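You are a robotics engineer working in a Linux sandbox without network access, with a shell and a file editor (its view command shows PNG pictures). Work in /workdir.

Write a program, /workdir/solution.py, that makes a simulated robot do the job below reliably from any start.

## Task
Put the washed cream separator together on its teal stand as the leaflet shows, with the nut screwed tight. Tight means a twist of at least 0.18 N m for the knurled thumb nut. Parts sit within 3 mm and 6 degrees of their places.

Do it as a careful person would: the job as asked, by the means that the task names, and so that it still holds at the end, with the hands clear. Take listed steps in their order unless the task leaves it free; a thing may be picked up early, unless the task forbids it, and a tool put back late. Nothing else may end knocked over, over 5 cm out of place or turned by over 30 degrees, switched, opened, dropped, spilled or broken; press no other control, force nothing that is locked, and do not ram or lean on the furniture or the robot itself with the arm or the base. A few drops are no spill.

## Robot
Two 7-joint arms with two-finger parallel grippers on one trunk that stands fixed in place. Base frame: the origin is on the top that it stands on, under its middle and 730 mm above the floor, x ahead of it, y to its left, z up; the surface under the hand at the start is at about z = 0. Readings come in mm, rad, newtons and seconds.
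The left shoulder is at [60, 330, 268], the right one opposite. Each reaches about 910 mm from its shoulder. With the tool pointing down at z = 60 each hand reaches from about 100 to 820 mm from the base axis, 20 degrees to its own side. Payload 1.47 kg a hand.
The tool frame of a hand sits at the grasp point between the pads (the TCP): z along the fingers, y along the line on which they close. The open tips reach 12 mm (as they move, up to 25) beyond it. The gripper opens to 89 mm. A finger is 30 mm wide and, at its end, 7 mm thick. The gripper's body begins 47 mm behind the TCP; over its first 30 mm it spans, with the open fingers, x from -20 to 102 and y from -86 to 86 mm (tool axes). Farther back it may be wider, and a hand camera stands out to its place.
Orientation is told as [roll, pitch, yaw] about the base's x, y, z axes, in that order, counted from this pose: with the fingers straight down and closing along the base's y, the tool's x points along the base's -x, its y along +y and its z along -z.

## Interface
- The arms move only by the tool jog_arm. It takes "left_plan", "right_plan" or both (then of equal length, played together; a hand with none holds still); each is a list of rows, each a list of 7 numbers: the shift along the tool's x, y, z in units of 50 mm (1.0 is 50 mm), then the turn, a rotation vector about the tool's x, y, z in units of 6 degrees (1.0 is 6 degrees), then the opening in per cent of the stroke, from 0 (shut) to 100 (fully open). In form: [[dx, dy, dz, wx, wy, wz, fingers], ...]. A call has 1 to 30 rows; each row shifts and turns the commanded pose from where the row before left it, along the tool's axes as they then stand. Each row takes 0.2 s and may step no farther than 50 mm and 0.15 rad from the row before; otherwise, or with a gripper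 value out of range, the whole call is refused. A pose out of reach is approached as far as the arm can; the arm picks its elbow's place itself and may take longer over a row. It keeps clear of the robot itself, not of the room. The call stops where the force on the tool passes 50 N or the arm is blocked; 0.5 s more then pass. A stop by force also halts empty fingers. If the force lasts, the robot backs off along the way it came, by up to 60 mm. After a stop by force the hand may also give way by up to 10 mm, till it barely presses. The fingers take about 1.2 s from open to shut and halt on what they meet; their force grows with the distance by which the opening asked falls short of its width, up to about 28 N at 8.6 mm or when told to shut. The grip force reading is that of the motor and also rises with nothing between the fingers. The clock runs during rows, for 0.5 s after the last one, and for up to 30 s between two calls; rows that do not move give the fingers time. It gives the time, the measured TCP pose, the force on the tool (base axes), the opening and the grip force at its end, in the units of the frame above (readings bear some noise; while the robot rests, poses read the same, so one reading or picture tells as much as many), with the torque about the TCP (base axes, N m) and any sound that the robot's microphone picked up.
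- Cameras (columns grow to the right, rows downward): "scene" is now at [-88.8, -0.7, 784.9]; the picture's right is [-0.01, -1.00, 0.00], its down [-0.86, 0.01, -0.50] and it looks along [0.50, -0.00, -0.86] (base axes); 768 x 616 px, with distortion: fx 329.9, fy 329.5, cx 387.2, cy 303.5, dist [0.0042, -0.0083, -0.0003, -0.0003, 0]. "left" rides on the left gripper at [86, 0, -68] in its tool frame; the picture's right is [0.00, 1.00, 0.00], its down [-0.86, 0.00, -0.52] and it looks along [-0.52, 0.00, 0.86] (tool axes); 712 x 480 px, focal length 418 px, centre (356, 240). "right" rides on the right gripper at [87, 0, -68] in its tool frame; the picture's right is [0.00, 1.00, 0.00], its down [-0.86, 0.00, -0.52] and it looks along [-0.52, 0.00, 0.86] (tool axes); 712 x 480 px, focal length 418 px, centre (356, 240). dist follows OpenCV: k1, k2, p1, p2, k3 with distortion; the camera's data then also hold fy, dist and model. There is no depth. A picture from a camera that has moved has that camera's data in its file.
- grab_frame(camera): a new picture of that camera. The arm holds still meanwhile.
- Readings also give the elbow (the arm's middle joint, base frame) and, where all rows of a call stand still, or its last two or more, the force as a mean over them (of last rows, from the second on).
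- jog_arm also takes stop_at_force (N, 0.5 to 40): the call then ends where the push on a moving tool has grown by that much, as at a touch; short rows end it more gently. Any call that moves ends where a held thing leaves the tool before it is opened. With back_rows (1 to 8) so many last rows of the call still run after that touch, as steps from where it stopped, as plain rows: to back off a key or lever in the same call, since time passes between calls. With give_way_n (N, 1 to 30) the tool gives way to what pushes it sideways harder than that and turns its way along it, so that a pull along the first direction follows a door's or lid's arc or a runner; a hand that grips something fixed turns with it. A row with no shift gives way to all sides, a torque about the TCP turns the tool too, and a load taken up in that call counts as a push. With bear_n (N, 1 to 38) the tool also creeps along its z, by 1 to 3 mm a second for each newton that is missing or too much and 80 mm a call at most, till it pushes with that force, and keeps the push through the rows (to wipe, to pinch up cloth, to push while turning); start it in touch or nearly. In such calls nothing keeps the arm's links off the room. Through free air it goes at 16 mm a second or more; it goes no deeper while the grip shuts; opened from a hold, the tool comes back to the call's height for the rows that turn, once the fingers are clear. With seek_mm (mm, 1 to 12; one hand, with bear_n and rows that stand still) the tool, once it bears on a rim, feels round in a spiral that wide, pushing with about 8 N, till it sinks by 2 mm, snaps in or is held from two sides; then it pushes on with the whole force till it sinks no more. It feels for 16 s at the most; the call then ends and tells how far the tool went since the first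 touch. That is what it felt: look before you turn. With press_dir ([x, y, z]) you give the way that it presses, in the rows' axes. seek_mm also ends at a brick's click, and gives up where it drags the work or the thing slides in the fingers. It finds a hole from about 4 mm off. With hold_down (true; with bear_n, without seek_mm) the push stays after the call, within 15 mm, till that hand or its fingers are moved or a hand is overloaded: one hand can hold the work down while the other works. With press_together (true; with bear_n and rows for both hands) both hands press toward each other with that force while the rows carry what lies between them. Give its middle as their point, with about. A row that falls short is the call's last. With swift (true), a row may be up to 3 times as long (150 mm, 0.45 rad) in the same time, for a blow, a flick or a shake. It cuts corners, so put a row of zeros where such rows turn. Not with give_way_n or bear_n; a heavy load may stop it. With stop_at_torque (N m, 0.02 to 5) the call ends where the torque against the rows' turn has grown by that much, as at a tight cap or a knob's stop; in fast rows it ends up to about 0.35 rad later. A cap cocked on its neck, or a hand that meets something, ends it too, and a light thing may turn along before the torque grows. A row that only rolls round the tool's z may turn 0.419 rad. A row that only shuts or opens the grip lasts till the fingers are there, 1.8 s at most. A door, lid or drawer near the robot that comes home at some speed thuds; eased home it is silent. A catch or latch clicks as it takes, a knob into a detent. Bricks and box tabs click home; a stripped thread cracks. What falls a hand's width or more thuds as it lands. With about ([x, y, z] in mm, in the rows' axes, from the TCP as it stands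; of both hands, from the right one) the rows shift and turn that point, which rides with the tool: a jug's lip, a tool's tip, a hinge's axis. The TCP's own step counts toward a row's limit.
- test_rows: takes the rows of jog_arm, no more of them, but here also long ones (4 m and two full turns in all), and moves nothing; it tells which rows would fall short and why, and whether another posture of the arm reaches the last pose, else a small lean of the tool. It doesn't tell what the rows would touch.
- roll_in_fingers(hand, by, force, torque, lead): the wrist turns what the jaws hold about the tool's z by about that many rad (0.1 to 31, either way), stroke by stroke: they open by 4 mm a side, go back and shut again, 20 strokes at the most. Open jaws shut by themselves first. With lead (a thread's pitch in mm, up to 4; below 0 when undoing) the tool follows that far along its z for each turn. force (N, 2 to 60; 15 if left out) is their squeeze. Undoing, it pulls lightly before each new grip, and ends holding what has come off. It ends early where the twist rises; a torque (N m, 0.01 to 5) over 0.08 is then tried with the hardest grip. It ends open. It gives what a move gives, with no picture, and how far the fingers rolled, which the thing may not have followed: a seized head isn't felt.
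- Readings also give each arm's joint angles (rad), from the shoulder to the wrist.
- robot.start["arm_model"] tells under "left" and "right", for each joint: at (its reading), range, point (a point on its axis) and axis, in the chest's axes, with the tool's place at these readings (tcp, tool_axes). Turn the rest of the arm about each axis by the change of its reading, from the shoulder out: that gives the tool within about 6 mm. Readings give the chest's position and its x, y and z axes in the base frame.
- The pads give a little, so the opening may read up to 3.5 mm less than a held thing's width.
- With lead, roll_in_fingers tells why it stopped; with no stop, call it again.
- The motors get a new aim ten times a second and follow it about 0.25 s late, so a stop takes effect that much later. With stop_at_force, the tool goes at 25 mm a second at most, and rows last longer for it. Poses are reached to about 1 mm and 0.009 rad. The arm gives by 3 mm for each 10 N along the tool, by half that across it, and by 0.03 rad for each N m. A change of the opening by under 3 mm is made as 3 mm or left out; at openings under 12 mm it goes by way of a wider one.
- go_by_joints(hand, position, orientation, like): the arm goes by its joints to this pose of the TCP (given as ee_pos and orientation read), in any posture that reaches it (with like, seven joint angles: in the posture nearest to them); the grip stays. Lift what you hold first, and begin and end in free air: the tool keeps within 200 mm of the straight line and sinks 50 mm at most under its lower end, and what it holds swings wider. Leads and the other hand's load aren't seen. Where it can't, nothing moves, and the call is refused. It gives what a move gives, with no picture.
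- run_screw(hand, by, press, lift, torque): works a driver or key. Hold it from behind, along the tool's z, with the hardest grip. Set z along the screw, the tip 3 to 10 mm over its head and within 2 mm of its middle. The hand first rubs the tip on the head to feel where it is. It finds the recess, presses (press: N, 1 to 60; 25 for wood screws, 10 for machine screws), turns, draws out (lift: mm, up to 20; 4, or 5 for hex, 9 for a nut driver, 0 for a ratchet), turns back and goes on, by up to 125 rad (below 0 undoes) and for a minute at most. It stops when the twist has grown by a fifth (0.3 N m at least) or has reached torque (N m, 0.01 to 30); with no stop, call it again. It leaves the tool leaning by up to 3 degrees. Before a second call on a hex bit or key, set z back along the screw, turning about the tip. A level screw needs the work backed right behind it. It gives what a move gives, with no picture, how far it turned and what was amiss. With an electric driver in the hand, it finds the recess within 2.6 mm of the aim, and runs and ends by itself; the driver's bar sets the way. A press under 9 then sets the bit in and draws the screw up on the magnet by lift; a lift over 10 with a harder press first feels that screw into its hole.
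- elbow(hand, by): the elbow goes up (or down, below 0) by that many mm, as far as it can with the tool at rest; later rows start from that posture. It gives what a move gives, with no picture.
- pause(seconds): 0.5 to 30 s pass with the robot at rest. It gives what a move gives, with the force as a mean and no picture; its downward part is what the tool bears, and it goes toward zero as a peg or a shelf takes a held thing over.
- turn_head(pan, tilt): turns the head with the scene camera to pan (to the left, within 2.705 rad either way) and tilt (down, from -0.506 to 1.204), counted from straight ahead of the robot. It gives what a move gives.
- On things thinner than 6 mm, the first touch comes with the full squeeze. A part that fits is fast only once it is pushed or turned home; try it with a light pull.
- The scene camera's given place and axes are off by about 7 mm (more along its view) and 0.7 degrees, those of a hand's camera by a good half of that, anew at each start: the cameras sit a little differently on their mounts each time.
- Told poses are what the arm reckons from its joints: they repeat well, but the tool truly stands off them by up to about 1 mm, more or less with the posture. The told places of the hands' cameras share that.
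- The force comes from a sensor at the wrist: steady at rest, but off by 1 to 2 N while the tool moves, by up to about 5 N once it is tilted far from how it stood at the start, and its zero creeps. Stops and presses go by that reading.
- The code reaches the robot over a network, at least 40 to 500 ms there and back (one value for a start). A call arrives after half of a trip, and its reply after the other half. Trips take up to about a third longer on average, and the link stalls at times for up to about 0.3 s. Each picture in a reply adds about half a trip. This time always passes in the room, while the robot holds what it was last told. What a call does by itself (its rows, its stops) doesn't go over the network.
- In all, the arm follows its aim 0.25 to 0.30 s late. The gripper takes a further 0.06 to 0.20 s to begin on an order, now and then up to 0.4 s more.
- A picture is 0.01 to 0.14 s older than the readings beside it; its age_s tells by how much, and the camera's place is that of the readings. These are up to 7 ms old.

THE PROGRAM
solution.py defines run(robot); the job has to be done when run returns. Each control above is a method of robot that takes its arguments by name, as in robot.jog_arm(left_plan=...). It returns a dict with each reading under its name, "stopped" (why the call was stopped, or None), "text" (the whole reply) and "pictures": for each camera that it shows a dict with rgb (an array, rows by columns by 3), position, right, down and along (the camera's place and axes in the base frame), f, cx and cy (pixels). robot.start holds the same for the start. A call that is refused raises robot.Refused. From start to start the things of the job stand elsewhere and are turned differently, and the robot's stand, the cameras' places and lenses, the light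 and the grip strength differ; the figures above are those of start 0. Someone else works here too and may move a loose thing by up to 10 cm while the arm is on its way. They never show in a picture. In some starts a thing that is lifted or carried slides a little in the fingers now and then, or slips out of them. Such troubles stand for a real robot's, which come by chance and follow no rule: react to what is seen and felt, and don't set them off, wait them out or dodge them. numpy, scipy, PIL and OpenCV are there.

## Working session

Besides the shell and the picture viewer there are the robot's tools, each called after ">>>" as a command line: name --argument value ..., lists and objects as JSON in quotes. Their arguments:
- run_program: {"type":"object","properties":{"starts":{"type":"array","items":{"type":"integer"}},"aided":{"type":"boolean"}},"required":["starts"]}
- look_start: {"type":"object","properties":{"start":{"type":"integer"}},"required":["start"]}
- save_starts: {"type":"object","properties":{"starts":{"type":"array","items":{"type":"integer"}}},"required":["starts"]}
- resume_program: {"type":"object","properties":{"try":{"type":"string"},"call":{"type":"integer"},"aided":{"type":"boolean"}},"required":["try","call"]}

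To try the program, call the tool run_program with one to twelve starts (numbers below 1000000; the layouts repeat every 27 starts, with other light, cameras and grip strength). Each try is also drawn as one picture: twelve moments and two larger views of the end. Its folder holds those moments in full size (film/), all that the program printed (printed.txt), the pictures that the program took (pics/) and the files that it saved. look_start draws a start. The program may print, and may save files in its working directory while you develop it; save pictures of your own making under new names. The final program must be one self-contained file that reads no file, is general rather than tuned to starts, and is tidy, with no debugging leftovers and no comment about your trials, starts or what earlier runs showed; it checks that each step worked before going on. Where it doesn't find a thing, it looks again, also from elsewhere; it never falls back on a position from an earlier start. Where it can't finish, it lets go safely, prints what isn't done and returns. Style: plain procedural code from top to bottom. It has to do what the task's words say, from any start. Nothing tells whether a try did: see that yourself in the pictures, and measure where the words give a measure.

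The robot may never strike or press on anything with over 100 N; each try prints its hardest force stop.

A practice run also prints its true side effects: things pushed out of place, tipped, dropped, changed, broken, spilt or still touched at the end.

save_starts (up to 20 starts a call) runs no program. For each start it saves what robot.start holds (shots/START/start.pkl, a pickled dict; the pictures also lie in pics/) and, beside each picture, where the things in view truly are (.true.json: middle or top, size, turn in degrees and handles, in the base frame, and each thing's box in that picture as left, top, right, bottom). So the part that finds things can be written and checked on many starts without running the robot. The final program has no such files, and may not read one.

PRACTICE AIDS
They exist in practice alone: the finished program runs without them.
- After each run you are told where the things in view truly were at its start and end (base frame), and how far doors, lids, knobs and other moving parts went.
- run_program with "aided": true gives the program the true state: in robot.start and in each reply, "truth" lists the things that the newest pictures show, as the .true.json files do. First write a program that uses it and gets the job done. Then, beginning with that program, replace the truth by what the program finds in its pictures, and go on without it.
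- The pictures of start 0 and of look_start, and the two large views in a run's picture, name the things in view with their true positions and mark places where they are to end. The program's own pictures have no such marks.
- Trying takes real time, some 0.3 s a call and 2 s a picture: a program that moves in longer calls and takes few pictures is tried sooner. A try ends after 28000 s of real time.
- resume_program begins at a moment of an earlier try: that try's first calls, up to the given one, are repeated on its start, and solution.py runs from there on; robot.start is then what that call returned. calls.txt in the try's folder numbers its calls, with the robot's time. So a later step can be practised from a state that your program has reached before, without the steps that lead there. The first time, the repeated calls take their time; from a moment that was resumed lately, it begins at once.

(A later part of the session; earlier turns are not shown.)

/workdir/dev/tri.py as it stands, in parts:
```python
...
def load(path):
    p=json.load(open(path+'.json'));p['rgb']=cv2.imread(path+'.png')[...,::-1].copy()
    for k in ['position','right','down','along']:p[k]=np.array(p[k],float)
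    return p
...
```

```bash
cd /workdir; sed 's/ F .* q / q /' runs/005_start0/printed.txt | cut -c1-220 | grep -v '^\.\.\.' | tail -30; ls runs/005_start0/pics/*.png | xargs -n1 basename | tr '\n' ' '
cat > dev/mont.py <<'E'
import cv2,numpy as np,sys,glob
def mont(L,cols,out,scale=1):
    L=list(L)
    h=max(x.shape[0] for x in L);w=max(x.shape[1] for x in L)
    L=[cv2.copyMakeBorder(x,0,h-x.shape[0],0,w-x.shape[1],cv2.BORDER_CONSTANT) for x in L]
    while len(L)%cols:L.append(L[0]*0)
    m=np.vstack([np.hstack(L[i:i+cols]) for i in range(0,len(L),cols)])
    if scale!=1:m=cv2.resize(m,None,fx=scale,fy=scale,interpolation=cv2.INTER_CUBIC if scale>1 else cv2.INTER_AREA)
    cv2.imwrite(out,m)
E
cd dev; python3 -c "
from mont import *
f=sorted(glob.glob('../runs/005_start0/pics/*.png'))[3:]
mont([cv2.imread(x)[::-1,::-1] for x in f[:4]],2,'a.png',1.3)"
```

```text
tank 87.3 [199.4, 196.6, 178.4] [0.004, -0.33, -2.792] q [0.152, -0.845, 0.286, 2.815, 0.421, 1.436, 0.548] []
skim 91.1 [188.5, 29.3, 121.7] [-0.005, 0.518, -2.791] q [0.093, -1.025, 1.407, 2.628, 0.613, 0.953, 1.265] []
skim 93.2 [220.1, 40.8, 113.7] [0.004, 0.0, -2.796] q [-0.056, -0.632, 1.138, 2.649, 0.733, 0.932, 0.852] []
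skim 95.2 [299.0, 68.2, 163.3] [0.004, -0.326, -2.791] q [-0.305, -0.291, 0.927, 2.398, 0.536, 1.187, 0.658] []
seal 106.4 [601.3, -79.6, 85.8] [0.005, 0.526, -2.525] q [0.471, 0.415, 0.019, 2.142, 0.681, 0.08, -0.791] []
seal 108.3 [616.5, -66.9, 94.9] [0.0, 0.197, -2.53] q [0.75, 0.543, -0.356, 1.792, 0.346, 0.665, -0.408] []
dist 111.7 [663.8, -138.7, 92.2] [-0.002, 0.518, -2.531] q [0.436, 0.499, -0.117, 1.955, 0.799, 0.262, -0.997] []
dist 113.6 [680.3, -126.7, 101.5] [0.002, 0.199, -2.532] q [0.607, 0.656, -0.379, 1.593, 0.41, 0.773, -0.559] []
disc 118.0 [588.4, -207.5, 93.8] [-0.002, 0.523, -2.793] q [0.415, 0.274, -0.087, 2.32, 0.894, 0.04, -0.897] []
disc 120.0 [608.1, -199.3, 102.5] [0.003, 0.192, -2.794] q [0.737, 0.405, -0.532, 2.019, 0.382, 0.607, -0.384] []
hood 123.7 [715.2, -314.5, 103.5] [-0.003, 0.524, 3.14] q [0.463, 0.576, -0.428, 1.899, 0.7, 0.236, -0.487] []
hood 125.8 [736.2, -313.6, 111.3] [0.007, 0.195, -3.142] q [0.438, 0.764, -0.56, 1.452, 0.482, 0.859, -0.239] []
brass 129.4 [641.7, -391.4, 100.9] [-0.003, 0.522, 3.14] q [0.248, 0.374, -0.288, 2.166, 0.848, 0.138, -0.81] []
brass 131.2 [665.1, -391.6, 111.7] [0.005, 0.192, 3.138] q [0.422, 0.546, -0.6, 1.808, 0.475, 0.724, -0.408] []
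seal 140.4 [616.7, -49.8, 85.8] [0.0, -0.417, -0.527] q [0.846, 0.59, -0.335, 1.775, -0.319, 0.635, -1.791] []
dist 143.9 [681.5, -108.0, 94.8] [-0.002, -0.417, -0.525] q [0.686, 0.661, -0.323, 1.641, -0.248, 0.642, -1.983] []
disc 147.6 [612.1, -183.9, 95.4] [0.0, -0.417, -0.698] q [0.75, 0.429, -0.431, 2.018, -0.365, 0.555, -1.778] []
hood 152.0 [741.2, -303.3, 104.7] [-0.002, -0.415, -0.697] q [0.394, 0.698, -0.363, 1.578, -0.133, 0.621, -2.203] []
brass 156.3 [669.1, -379.7, 101.9] [-0.002, -0.419, -0.787] q [0.393, 0.497, -0.45, 1.934, -0.201, 0.468, -2.166] []
{'name': 'separator stand', 'centre': [419.0, -65.0, 96.0], 'size': [136.0, 136.0, 167.0], 'yaw': 137.0, 'tilt': 0, 'foot_top_z': [12.0, 179.0]}
{'name': 'rubber bowl seal', 'centre': [631.0, -57.0, 28.0], 'size': [59.0, 59.0, 3.0], 'yaw': 137.0, 'tilt': 0, 'foot_top_z': [26.0, 29.0]}
{'name': 'milk distributor', 'centre': [695.0, -117.0, 35.0], 'size': [50.0, 50.0, 46.0], 'yaw': 137.0, 'tilt': 0, 'foot_top_z': [12.0, 58.0]}
{'name': 'cone disc', 'centre': [617.0, -331.0, 36.0], 'size': [52.0, 51.0, 14.0], 'yaw': 137.0, 'tilt': 0, 'foot_top_z': [29.0, 43.0]}
{'name': 'brass parting disc', 'centre': [681.0, -391.0, 44.0], 'size': [52.0, 51.0, 29.0], 'yaw': 137.0, 'tilt': 0, 'foot_top_z': [29.0, 58.0]}
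{'name': 'bowl hood', 'centre': [753.0, -314.0, 45.0], 'size': [61.0, 59.0, 65.0], 'yaw': 137.0, 'tilt': 0, 'foot_top_z': [12.0, 77.0]}
{'name': 'skim milk pan', 'centre': [246.0, 21.0, 41.0], 'size': [163.0, 102.0, 58.0], 'yaw': -43.0, 'tilt': 0, 'foot_top_z': [12.0, 70.0]}
{'name': 'cream pan', 'centre': [358.0, 122.0, 30.0], 'size': [163.0, 102.0, 36.0], 'yaw': -23.0, 'tilt': 0, 'foot_top_z': [12.0, 48.0]}
{'name': 'float chamber', 'centre': [236.0, 311.0, 32.0], 'size': [102.0, 102.0, 40.0], 'yaw': 137.0, 'tilt': 0, 'foot_top_z': [12.0, 52.0]}

 ...........................................................................................................................................................................................................................
000_left.png 000_right.png 000_scene.png 007_left.png 010_left.png 012_left.png 014_left.png 019_left.png 022_left.png 024_left.png 028_left.png 030_left.png 032_left.png 036_left.png 039_left.png 041_left.png 045_left.png 048_left.png 050_left.png 054_left.png 056_left.png 058_left.png 062_left.png 065_left.png 067_left.png 071_left.png 073_left.png 075_left.png 079_left.png 081_left.png 084_left.png 091_right.png 094_right.png 097_right.png 099_right.png 103_right.png 105_right.png 109_right.png 111_right.png 115_right.png 117_right.png 123_right.png 126_right.png 130_right.png 133_right.png 137_right.png 
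```

View /workdir/dev/a.png

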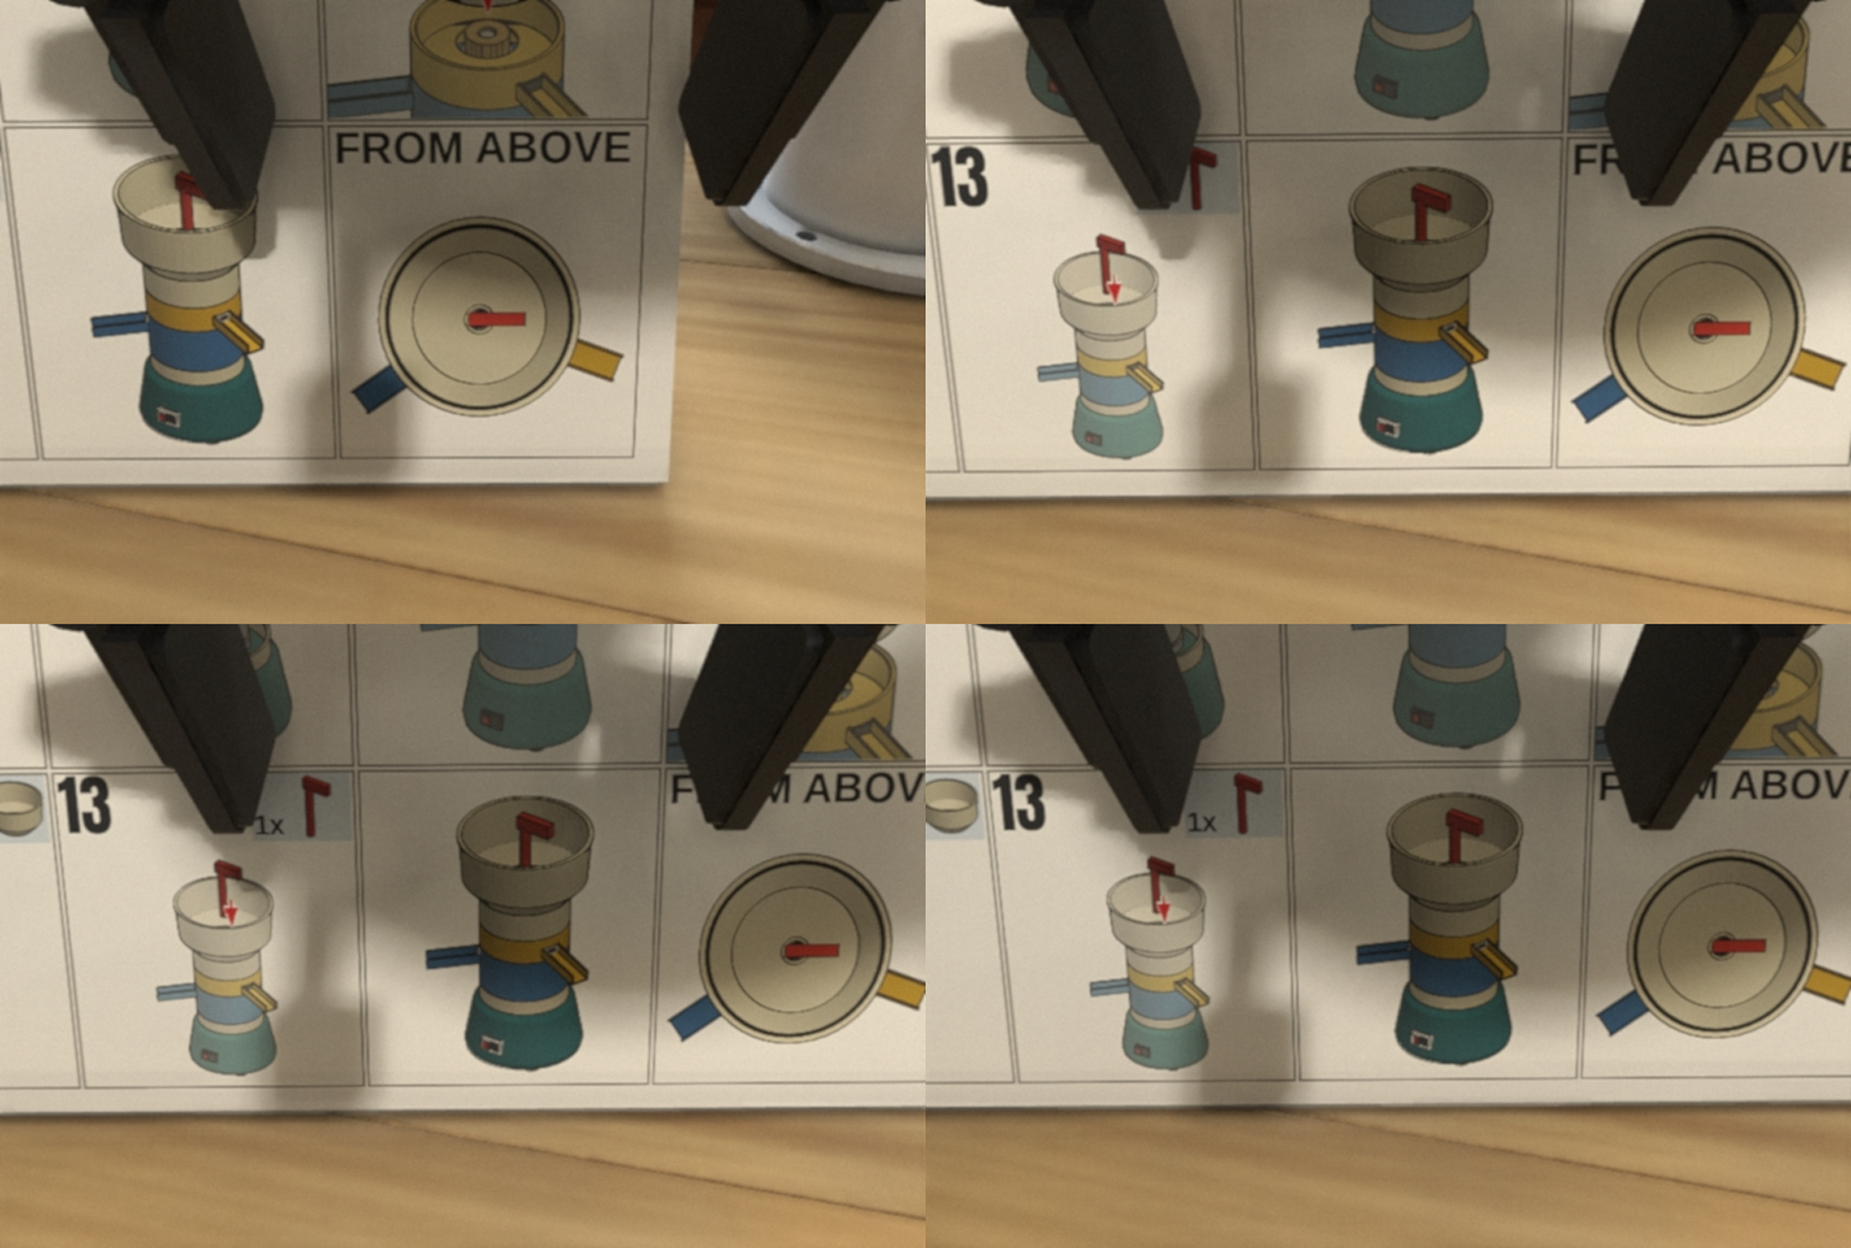

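```bash
cd /workdir/dev; python3 -c "
from mont import *
f=sorted(glob.glob('../runs/005_start0/pics/*.png'))[3:]
mont([cv2.imread(x)[::-1,::-1][:,100:612] for x in f[4:16]],3,'a.png',1)
mont([cv2.imread(x)[::-1,::-1][:,100:612] for x in f[16:28]],3,'b.png',1)
mont([cv2.imread(x)[::-1,::-1][110:370,226:486] for x in f[28:38:2]+f[29:38:2]+f[38:]],5,'c.png',1.5)
"
```

```text
(no output)
```

View /workdir/dev/a.png

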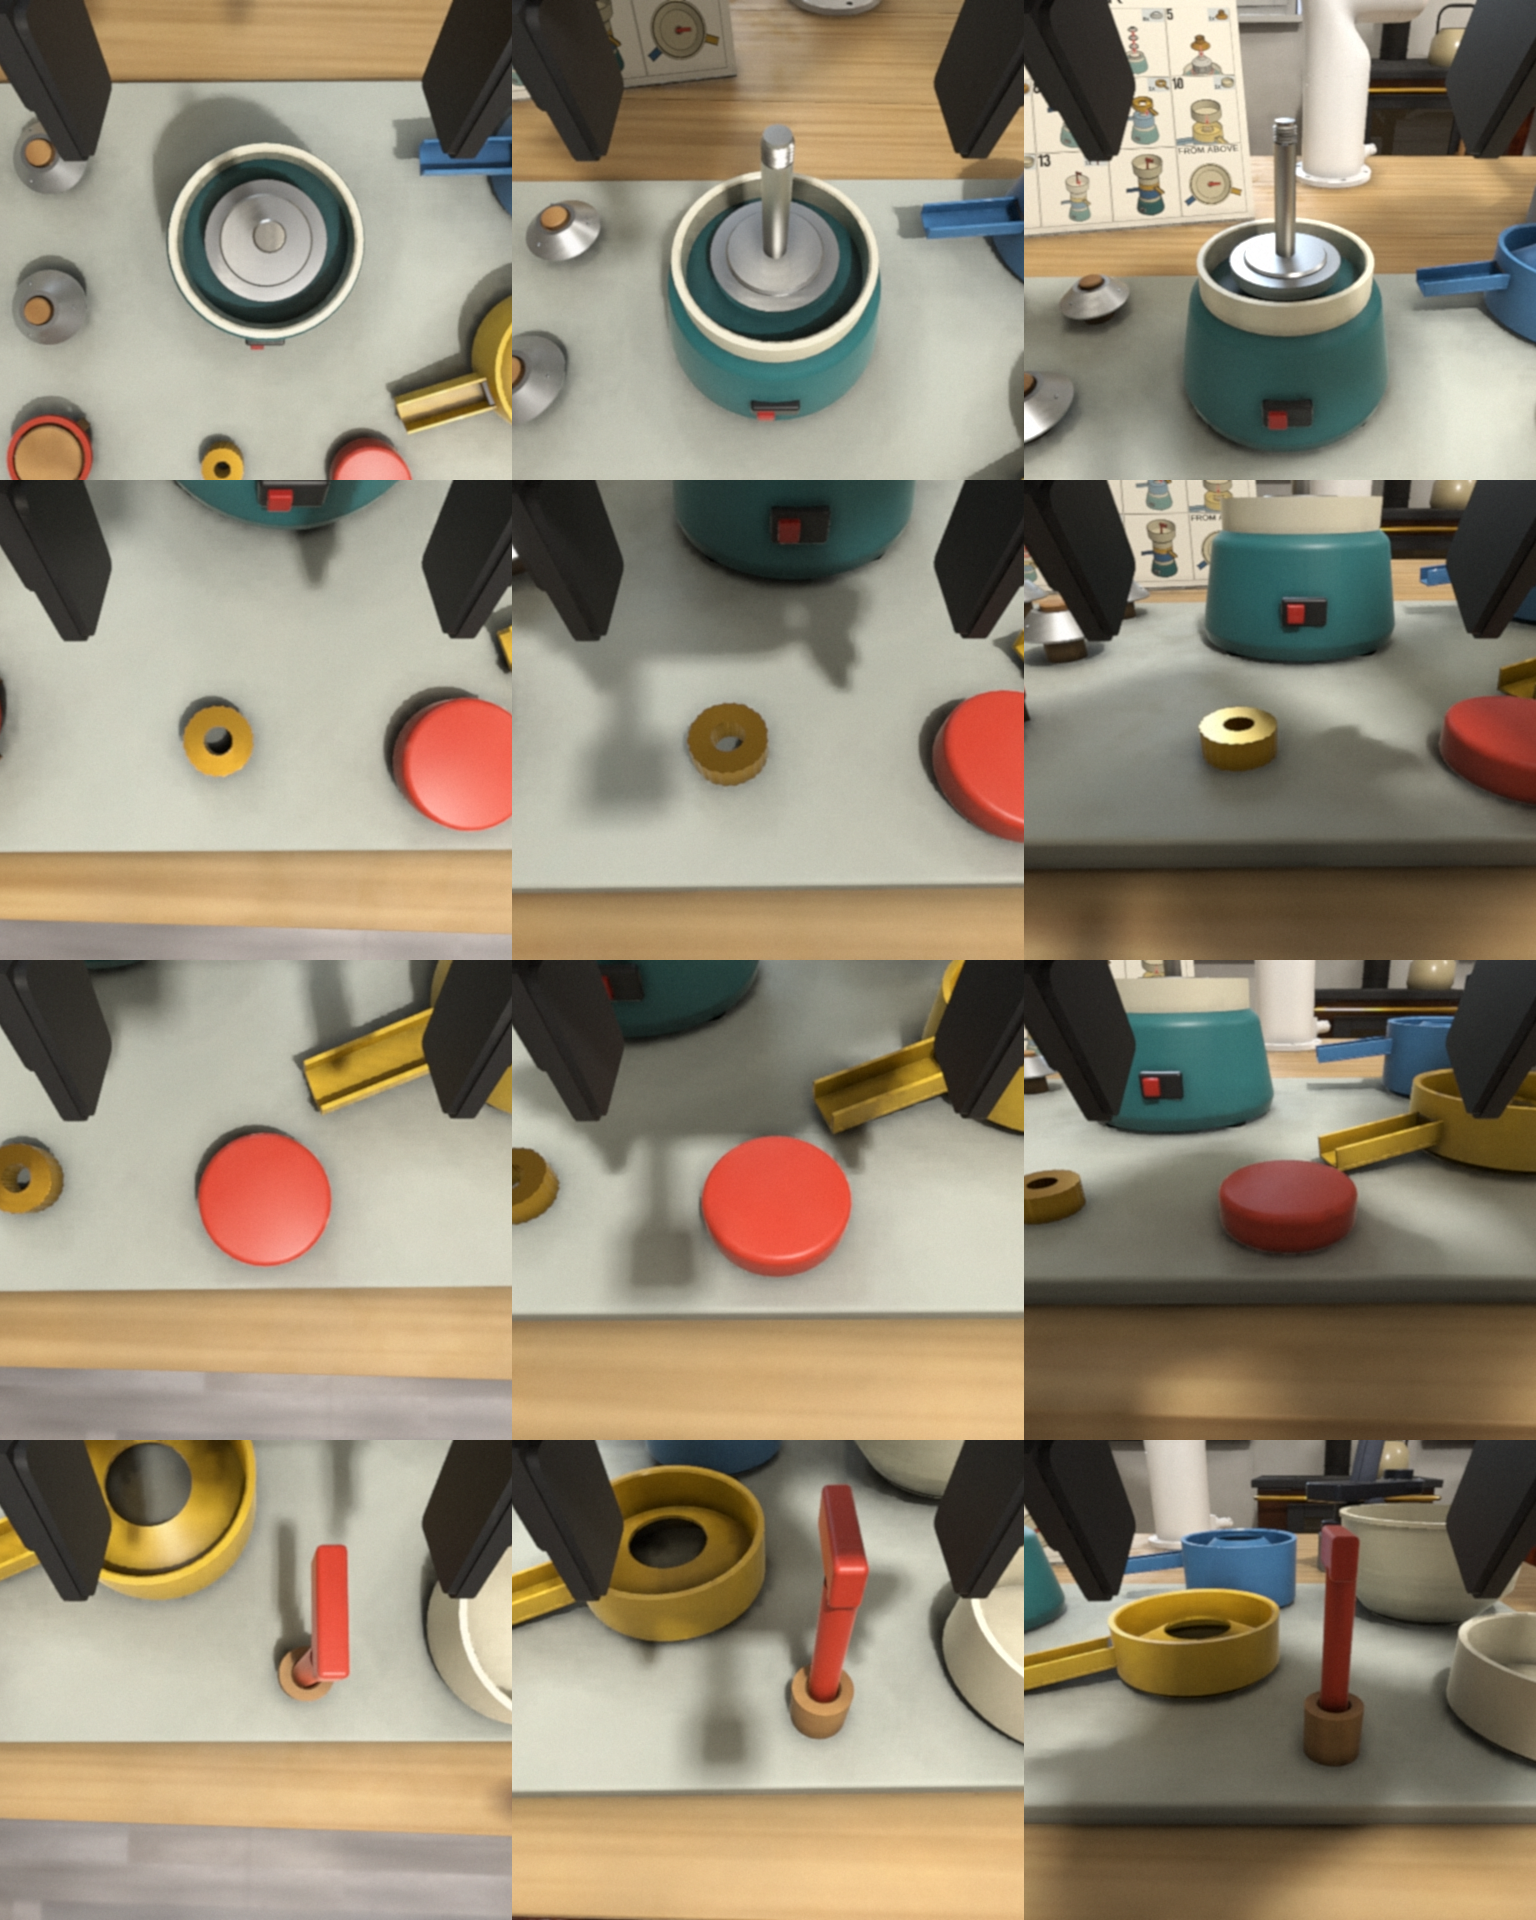

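View /workdir/dev/b.png

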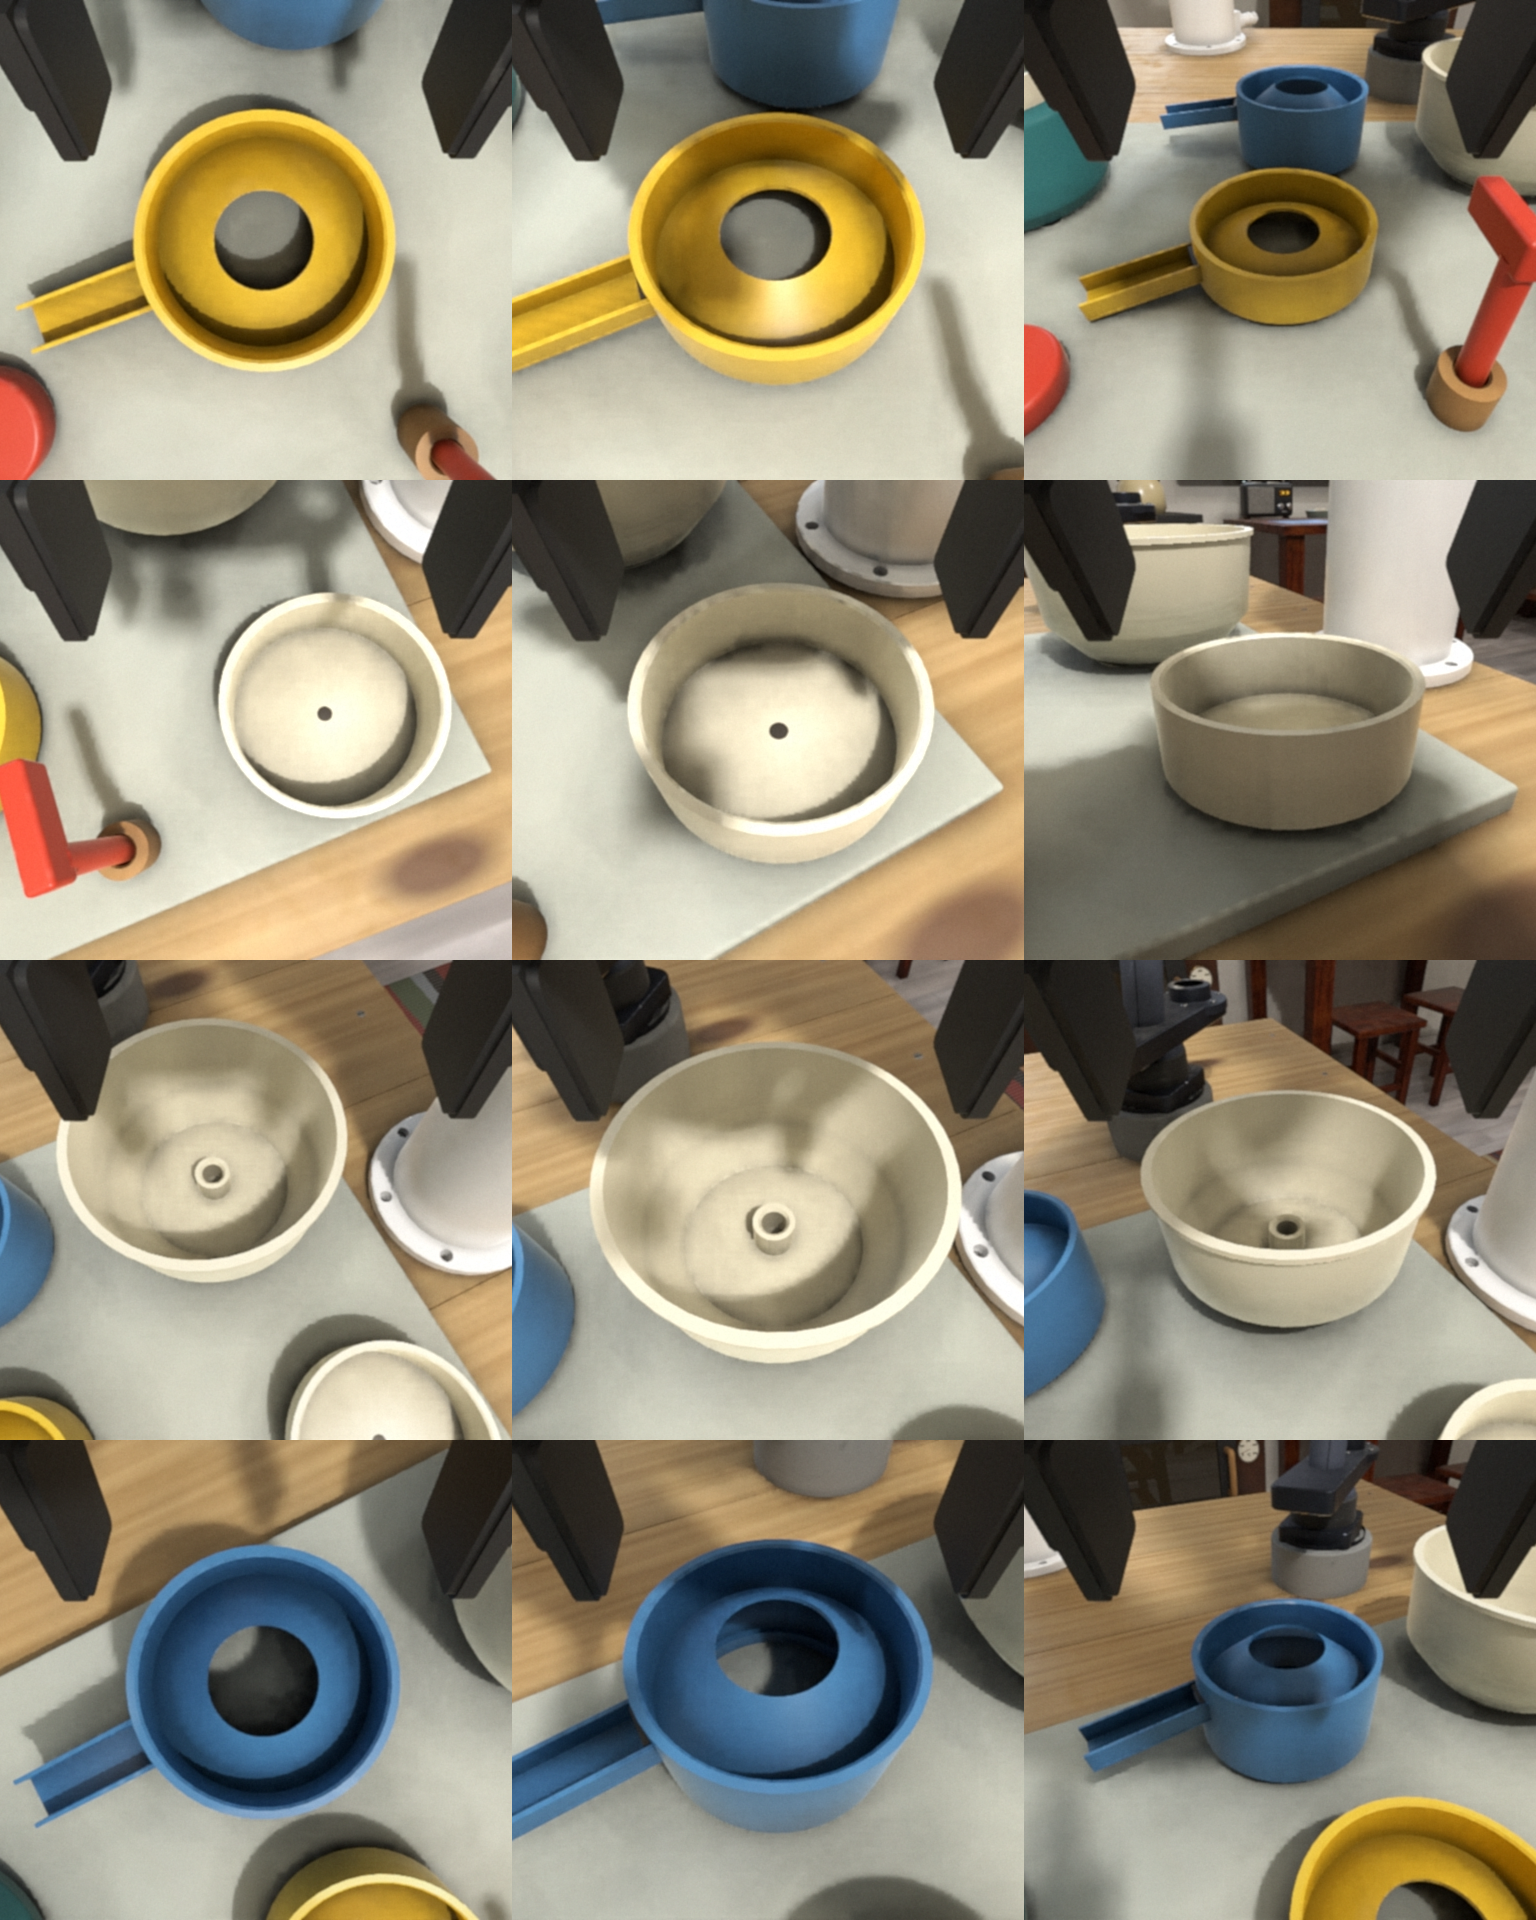

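View /workdir/dev/c.png

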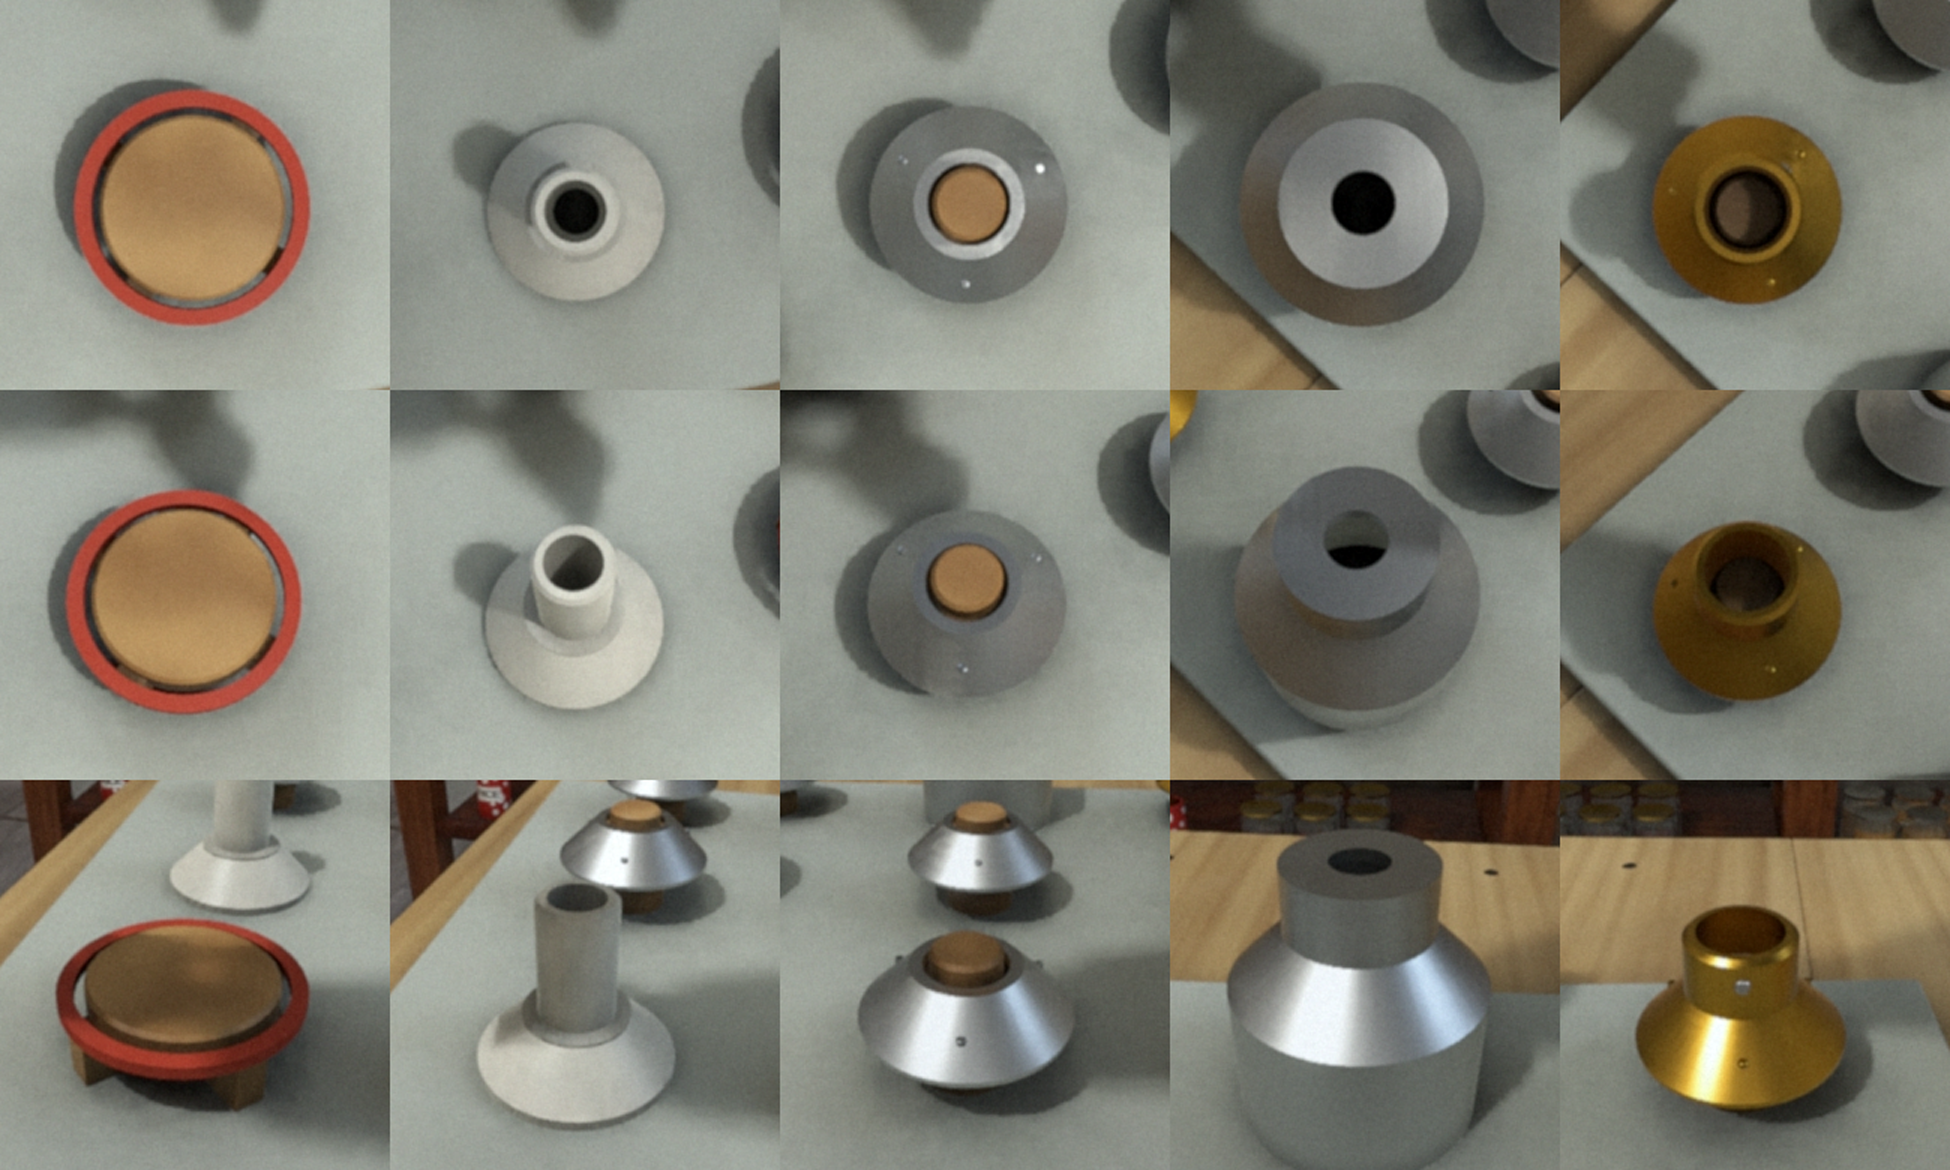

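```bash
cd /workdir/dev; cat > measure.py <<'E'
import numpy as np,cv2,glob,pickle
from tri import load
from mont import mont
from scipy.optimize import least_squares
from scipy.spatial.transform import Rotation as Rot
from scipy.ndimage import map_coordinates
F=[f[:-4] for f in sorted(glob.glob('../runs/005_start0/pics/*.png'))[3:]]
pics=[load(f) for f in F]
for p,f in zip(pics,F):
    p['h']=0 if 'left' in f else 1
    p['img']=cv2.GaussianBlur(p['rgb'].astype(np.float32),(0,0),0.7)
    p['R']=Rot.from_matrix(np.array([p['right'],p['down'],p['along']])).as_matrix()
# name: xy, views, profile (r,z abs, fit?)
M={
'stand':((419,-65),[4,5,6,7,8,9,12],[(68,14,0),(58,86,0),(51,88,0),(51,103,1),(46.5,103,1),(46.5,88,0),(10,88,0),(10,100,0),(31,100,1),(31,106,1),(23.5,106,0),(23.5,109,1),(6,109,1),(5.5,179,1),(0,179,0)]),
'nut':((532,35),[7,8,9,10,12,4],[(14,12,1),(14,24,1),(5.8,24,1),(5.8,12,0)]),
'float':((480,111),[10,11,12,7,8],[(0,12,0),(27.5,13,1),(27.5,26,1),(0,28,0)]),
'cream':((329,134),[16,17,18,13,14,15],[(46,12,0),(51,18,1),(51,48,1),(46.5,48,1),(46.5,20,0),(40,20,0),(20,38,1),(19.9,37,0)]),
'chamber':((236,311),[19,20,21,22],[(46,12,0),(51,18,1),(51,52,1),(46.5,52,1),(46.5,20,1),(3.5,16,1)]),
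'tank':((124,169),[22,23,24],[(46,12,0),(70,40,0),(73,90,0),(75,91,1),(75,94,1),(70,94,1),(66,42,0),(42,18,0),(10,18,0),(10,34,1),(6.5,34,1),(6.5,18,0)]),
'skim':((224,42),[25,26,27,18],[(46,12,0),(51,18,1),(51,70,1),(46.5,70,1),(46.5,50,0),(40,50,0),(21,68,1),(20.9,67,0)]),
'seal':((631,-57),[28,29,38],[(29.5,26,1),(29.5,29,1),(25,29,1),(25,26,0),(23,26,0),(22.5,32,1),(0,32,0)]),
'dist':((695,-117),[30,31,39],[(25,12,0),(25,13,1),(13,24,1),(10,24,0),(10,57,1),(7.5,58,1),(7,24,0)]),
'disc':((624,-194),[32,33,40],[(26,30,1),(14,43,1),(11,43,1),(11,40,0),(9.5,40,0),(9.2,46,1),(0,46,0)]),
'hood':((752,-314),[34,35,41],[(30,12,1),(30,47,1),(18,60,1),(17.5,77,1),(6.7,77,1),(6.7,60,1)]),
'brass':((681,-391),[36,37,42],[(26,30,1),(13,43,1),(13,57,1),(10.5,58,1),(10.5,40,0)]),
}
def occluded(X,eye,prof,c):
    o=X-np.r_[c,0];d=eye-X;d/=np.linalg.norm(d,axis=1)[:,None]
    hit=np.zeros(len(X),bool)
    for (r0,z0),(r1,z1) in zip(prof[:-1],prof[1:]):
        if abs(z1-z0)<1e-2:z1=z0+1e-2
        k=(r1-r0)/(z1-z0);rr=r0+k*(o[:,2]-z0)
        a=d[:,0]**2+d[:,1]**2-(k*d[:,2])**2;b=o[:,0]*d[:,0]+o[:,1]*d[:,1]-rr*k*d[:,2];cc=o[:,0]**2+o[:,1]**2-rr**2
        D=b*b-a*cc
        for s in(-1,1):
            t=(-b+s*np.sqrt(np.maximum(D,0)))/a;z=o[:,2]+t*d[:,2]
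            hit|=(D>0)&(t>0.8)&((z-z0)*(z-z1)<=0)
    return hit
def proj(p,cal,X):
    Y=(X-p['position'])@p['R'].T-cal[:3];Y=Y@Rot.from_rotvec(cal[3:6]/100).as_matrix()
    xy=Y[:,:2]/Y[:,2:]
    xy=xy*(1+cal[7]/100*(xy**2).sum(1,keepdims=True))
    return xy*p['f']*(1+cal[6]/100)+[p['cx']-.5,p['cy']-.5]
x0=[0]*16;idx={}
for n,(c,vs,pr) in M.items():
    idx[n]=len(x0);x0+=list(c)+[v for r,z,f in pr for v in (r,z)]
x0=np.array(x0,float);x=x0.copy()
def get(x,n):
    i=idx[n];return x[i:i+2],x[i+2:i+2+2*len(M[n][2])].reshape(-1,2)
def pts(x,n,k,a):
    c,pr=get(x,n);return np.c_[c[0]+pr[k,0]*np.cos(a),c[1]+pr[k,0]*np.sin(a),pr[k,1]]
for it,w in enumerate([14,10,8,6,5,4,3,3,2.5,2.5]):
    obs=[]
    for n,(c,vs,pr0) in M.items():
        c,pr=get(x,n)
        ks=[i for i,q in enumerate(pr0) if q[2]]
        k=np.repeat(ks,60);a=np.tile(np.arange(60)*np.pi/30,len(ks))
        for v in vs:
            p=pics[v];cal=x[8*p['h']:8*p['h']+8]
            X=pts(x,n,k,a);uv=proj(p,cal,X);t=proj(p,cal,pts(x,n,k,a+.01))-uv;t/=np.linalg.norm(t,axis=1)[:,None];nn=t[:,::-1]*[1,-1]
            ok=~occluded(X,p['position'],pr,c)&(uv[:,0]>15)&(uv[:,0]<697)&(uv[:,1]>15)&(uv[:,1]<465)&~((uv[:,1]>310)&(abs(uv[:,0]-356)>140))
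            s=np.arange(-w,w+.01,.25);q=uv[:,None]+nn[:,None]*s[None,:,None]
            g=np.sqrt(sum(np.gradient(map_coordinates(p['img'][...,ch],[q[...,1],q[...,0]],order=3,prefilter=False),axis=1)**2 for ch in range(3)))*4
            j=(g*np.exp(-(s/w)**2*(1 if it<8 else 0))).argmax(1);ok&=(g[np.arange(len(j)),j]>6)&(j>0)&(j<len(s)-1)
            obs.append((n,v,k[ok],a[ok],nn[ok],(uv+nn*s[j][:,None])[ok]))
    wt=np.full(len(x),0.3 if it>3 else 20.);wt[:16]=0.2
    if it<5:wt[[6,7,14,15]]=100;wt[[3,4,5,11,12,13]]=3
    def res(x):
        return np.concatenate([((proj(pics[v],x[8*pics[v]['h']:][:8],pts(x,n,k,a))-m)*nn).sum(1) for n,v,k,a,nn,m in obs])
    r=res(x);J=np.array([(res(x+np.eye(len(x))[i]*.01)-r)/.01 for i in range(len(x))]).T
    dx=np.zeros(len(x))
    for _ in range(20):
        e=r+J@dx;W=1/(1+(e/(w/5))**2)
        dx=-np.linalg.solve(J.T@(J*W[:,None])+np.diag(wt**2),J.T@(W*r)+wt**2*(x-x0))
    x=x+dx
    print(it,np.median(abs(e)).round(2),x[:16].round(2))
for n in M:
    c,pr=get(x,n);print(n,c.round(1),[tuple(q.round(1).tolist()) for q,f in zip(pr,M[n][2]) if f[2]])
pickle.dump(x[:16],open('cal005.pkl','wb'))
out=[]
for n,v in [('stand',5),('stand',6),('cream',17),('tank',24),('skim',26),('chamber',21),('hood',41),('dist',39)]:
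    p=pics[v];im=cv2.resize(p['rgb'][...,::-1],None,fx=2,fy=2,interpolation=cv2.INTER_CUBIC)
    for o in obs:
        if o[:2]==(n,v):
            for u in proj(p,x[8*p['h']:][:8],pts(x,n,o[2],o[3])):cv2.circle(im,tuple(np.round(u*2+.5).astype(int)),1,(255,0,255),-1)
    out.append(im[::-1,::-1][200:760,430:1030])
mont(out,4,'a.png',.8)
E
time python3 measure.py
```

```text
0 1.75 [ 2.94 -0.75 -0.55 -0.56 -0.25  0.39 -0.01  0.   -0.13  1.09  0.17 -0.34
 -0.63 -0.38  0.    0.  ]
1 1.04 [ 2.94 -0.53 -0.71 -0.53  0.05  0.63 -0.01 -0.   -0.08  1.64  1.73 -0.11
 -0.79  0.03  0.    0.  ]
2 0.88 [ 2.84 -0.32 -0.83 -0.46  0.14  0.68 -0.01 -0.    0.03  1.88  1.91  0.01
 -0.89  0.18  0.    0.  ]
3 0.79 [ 2.8  -0.33 -0.9  -0.49  0.16  0.75 -0.   -0.   -0.23  2.    1.96  0.07
 -0.73  0.1   0.    0.  ]
4 0.33 [ 3.71 -0.01 -0.95 -0.28  0.13  0.56 -0.   -0.   -0.03  1.81  3.95  0.02
 -0.88 -0.31  0.   -0.  ]
5 0.26 [ 3.56  0.08 -0.67 -0.22  0.13  0.54 -0.13 -0.1   0.07  1.8   3.05  0.02
 -0.95 -0.39  1.36 -4.38]
6 0.23 [ 3.4   0.07 -0.57 -0.22  0.13  0.55 -0.16 -0.06  0.04  1.8   2.38 -0.02
 -0.95 -0.44  0.8  -3.57]
7 0.24 [ 3.27  0.09 -0.54 -0.21  0.13  0.55 -0.18 -0.04  0.04  1.79  1.97 -0.03
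 -0.95 -0.45  0.81 -3.72]
8 0.24 [ 3.31 -0.02 -0.64 -0.24  0.15  0.58 -0.09  0.02  0.06  1.82  1.4  -0.04
 -0.98 -0.44  0.51 -3.45]
9 0.25 [ 3.41 -0.11 -0.69 -0.26  0.16  0.58 -0.06  0.04  0.05  1.84  2.06 -0.03
 -0.98 -0.47  0.32 -3.95]
stand [418.9 -65.1] [(51.1, 101.8), (46.8, 100.9), (31.9, 99.2), (32.3, 99.7), (23.0, 104.7), (5.8, 107.2), (5.3, 178.8)]
nut [532.4  35.4] [(14.5, 11.0), (14.3, 24.6), (3.5, 23.7)]
float [480.1 110.4] [(27.0, 10.8), (27.6, 26.0)]
cream [330.6 133.3] [(50.9, 17.5), (51.0, 47.9), (46.8, 46.9), (20.6, 37.6)]
chamber [236.  310.9] [(51.1, 18.4), (51.0, 52.3), (46.8, 51.1), (46.8, 21.2), (3.7, 20.8)]
tank [124.2 168.6] [(75.0, 93.2), (75.0, 93.2), (69.7, 93.1), (7.5, 31.7), (6.6, 38.3)]
skim [223.8  41. ] [(50.9, 17.2), (51.0, 69.7), (46.9, 68.8), (20.7, 69.8)]
seal [630.9 -56.9] [(29.3, 25.6), (29.4, 28.7), (25.2, 28.9), (23.0, 29.9)]
dist [ 695.1 -116.6] [(24.9, 15.3), (11.6, 25.0), (9.5, 56.8), (6.5, 58.2)]
disc [ 623.8 -193.6] [(26.0, 29.8), (13.4, 43.0), (10.0, 42.7), (9.7, 46.6)]
hood [ 752.5 -313.6] [(30.5, 12.0), (30.4, 48.0), (17.1, 61.7), (17.2, 77.0), (6.5, 77.0), (7.6, 57.2)]
brass [ 681.  -390.4] [(25.8, 30.1), (13.3, 43.3), (12.0, 58.0), (10.0, 58.2)]
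real	0m11.268s
user	0m14.210s
sys	0m0.452s
```

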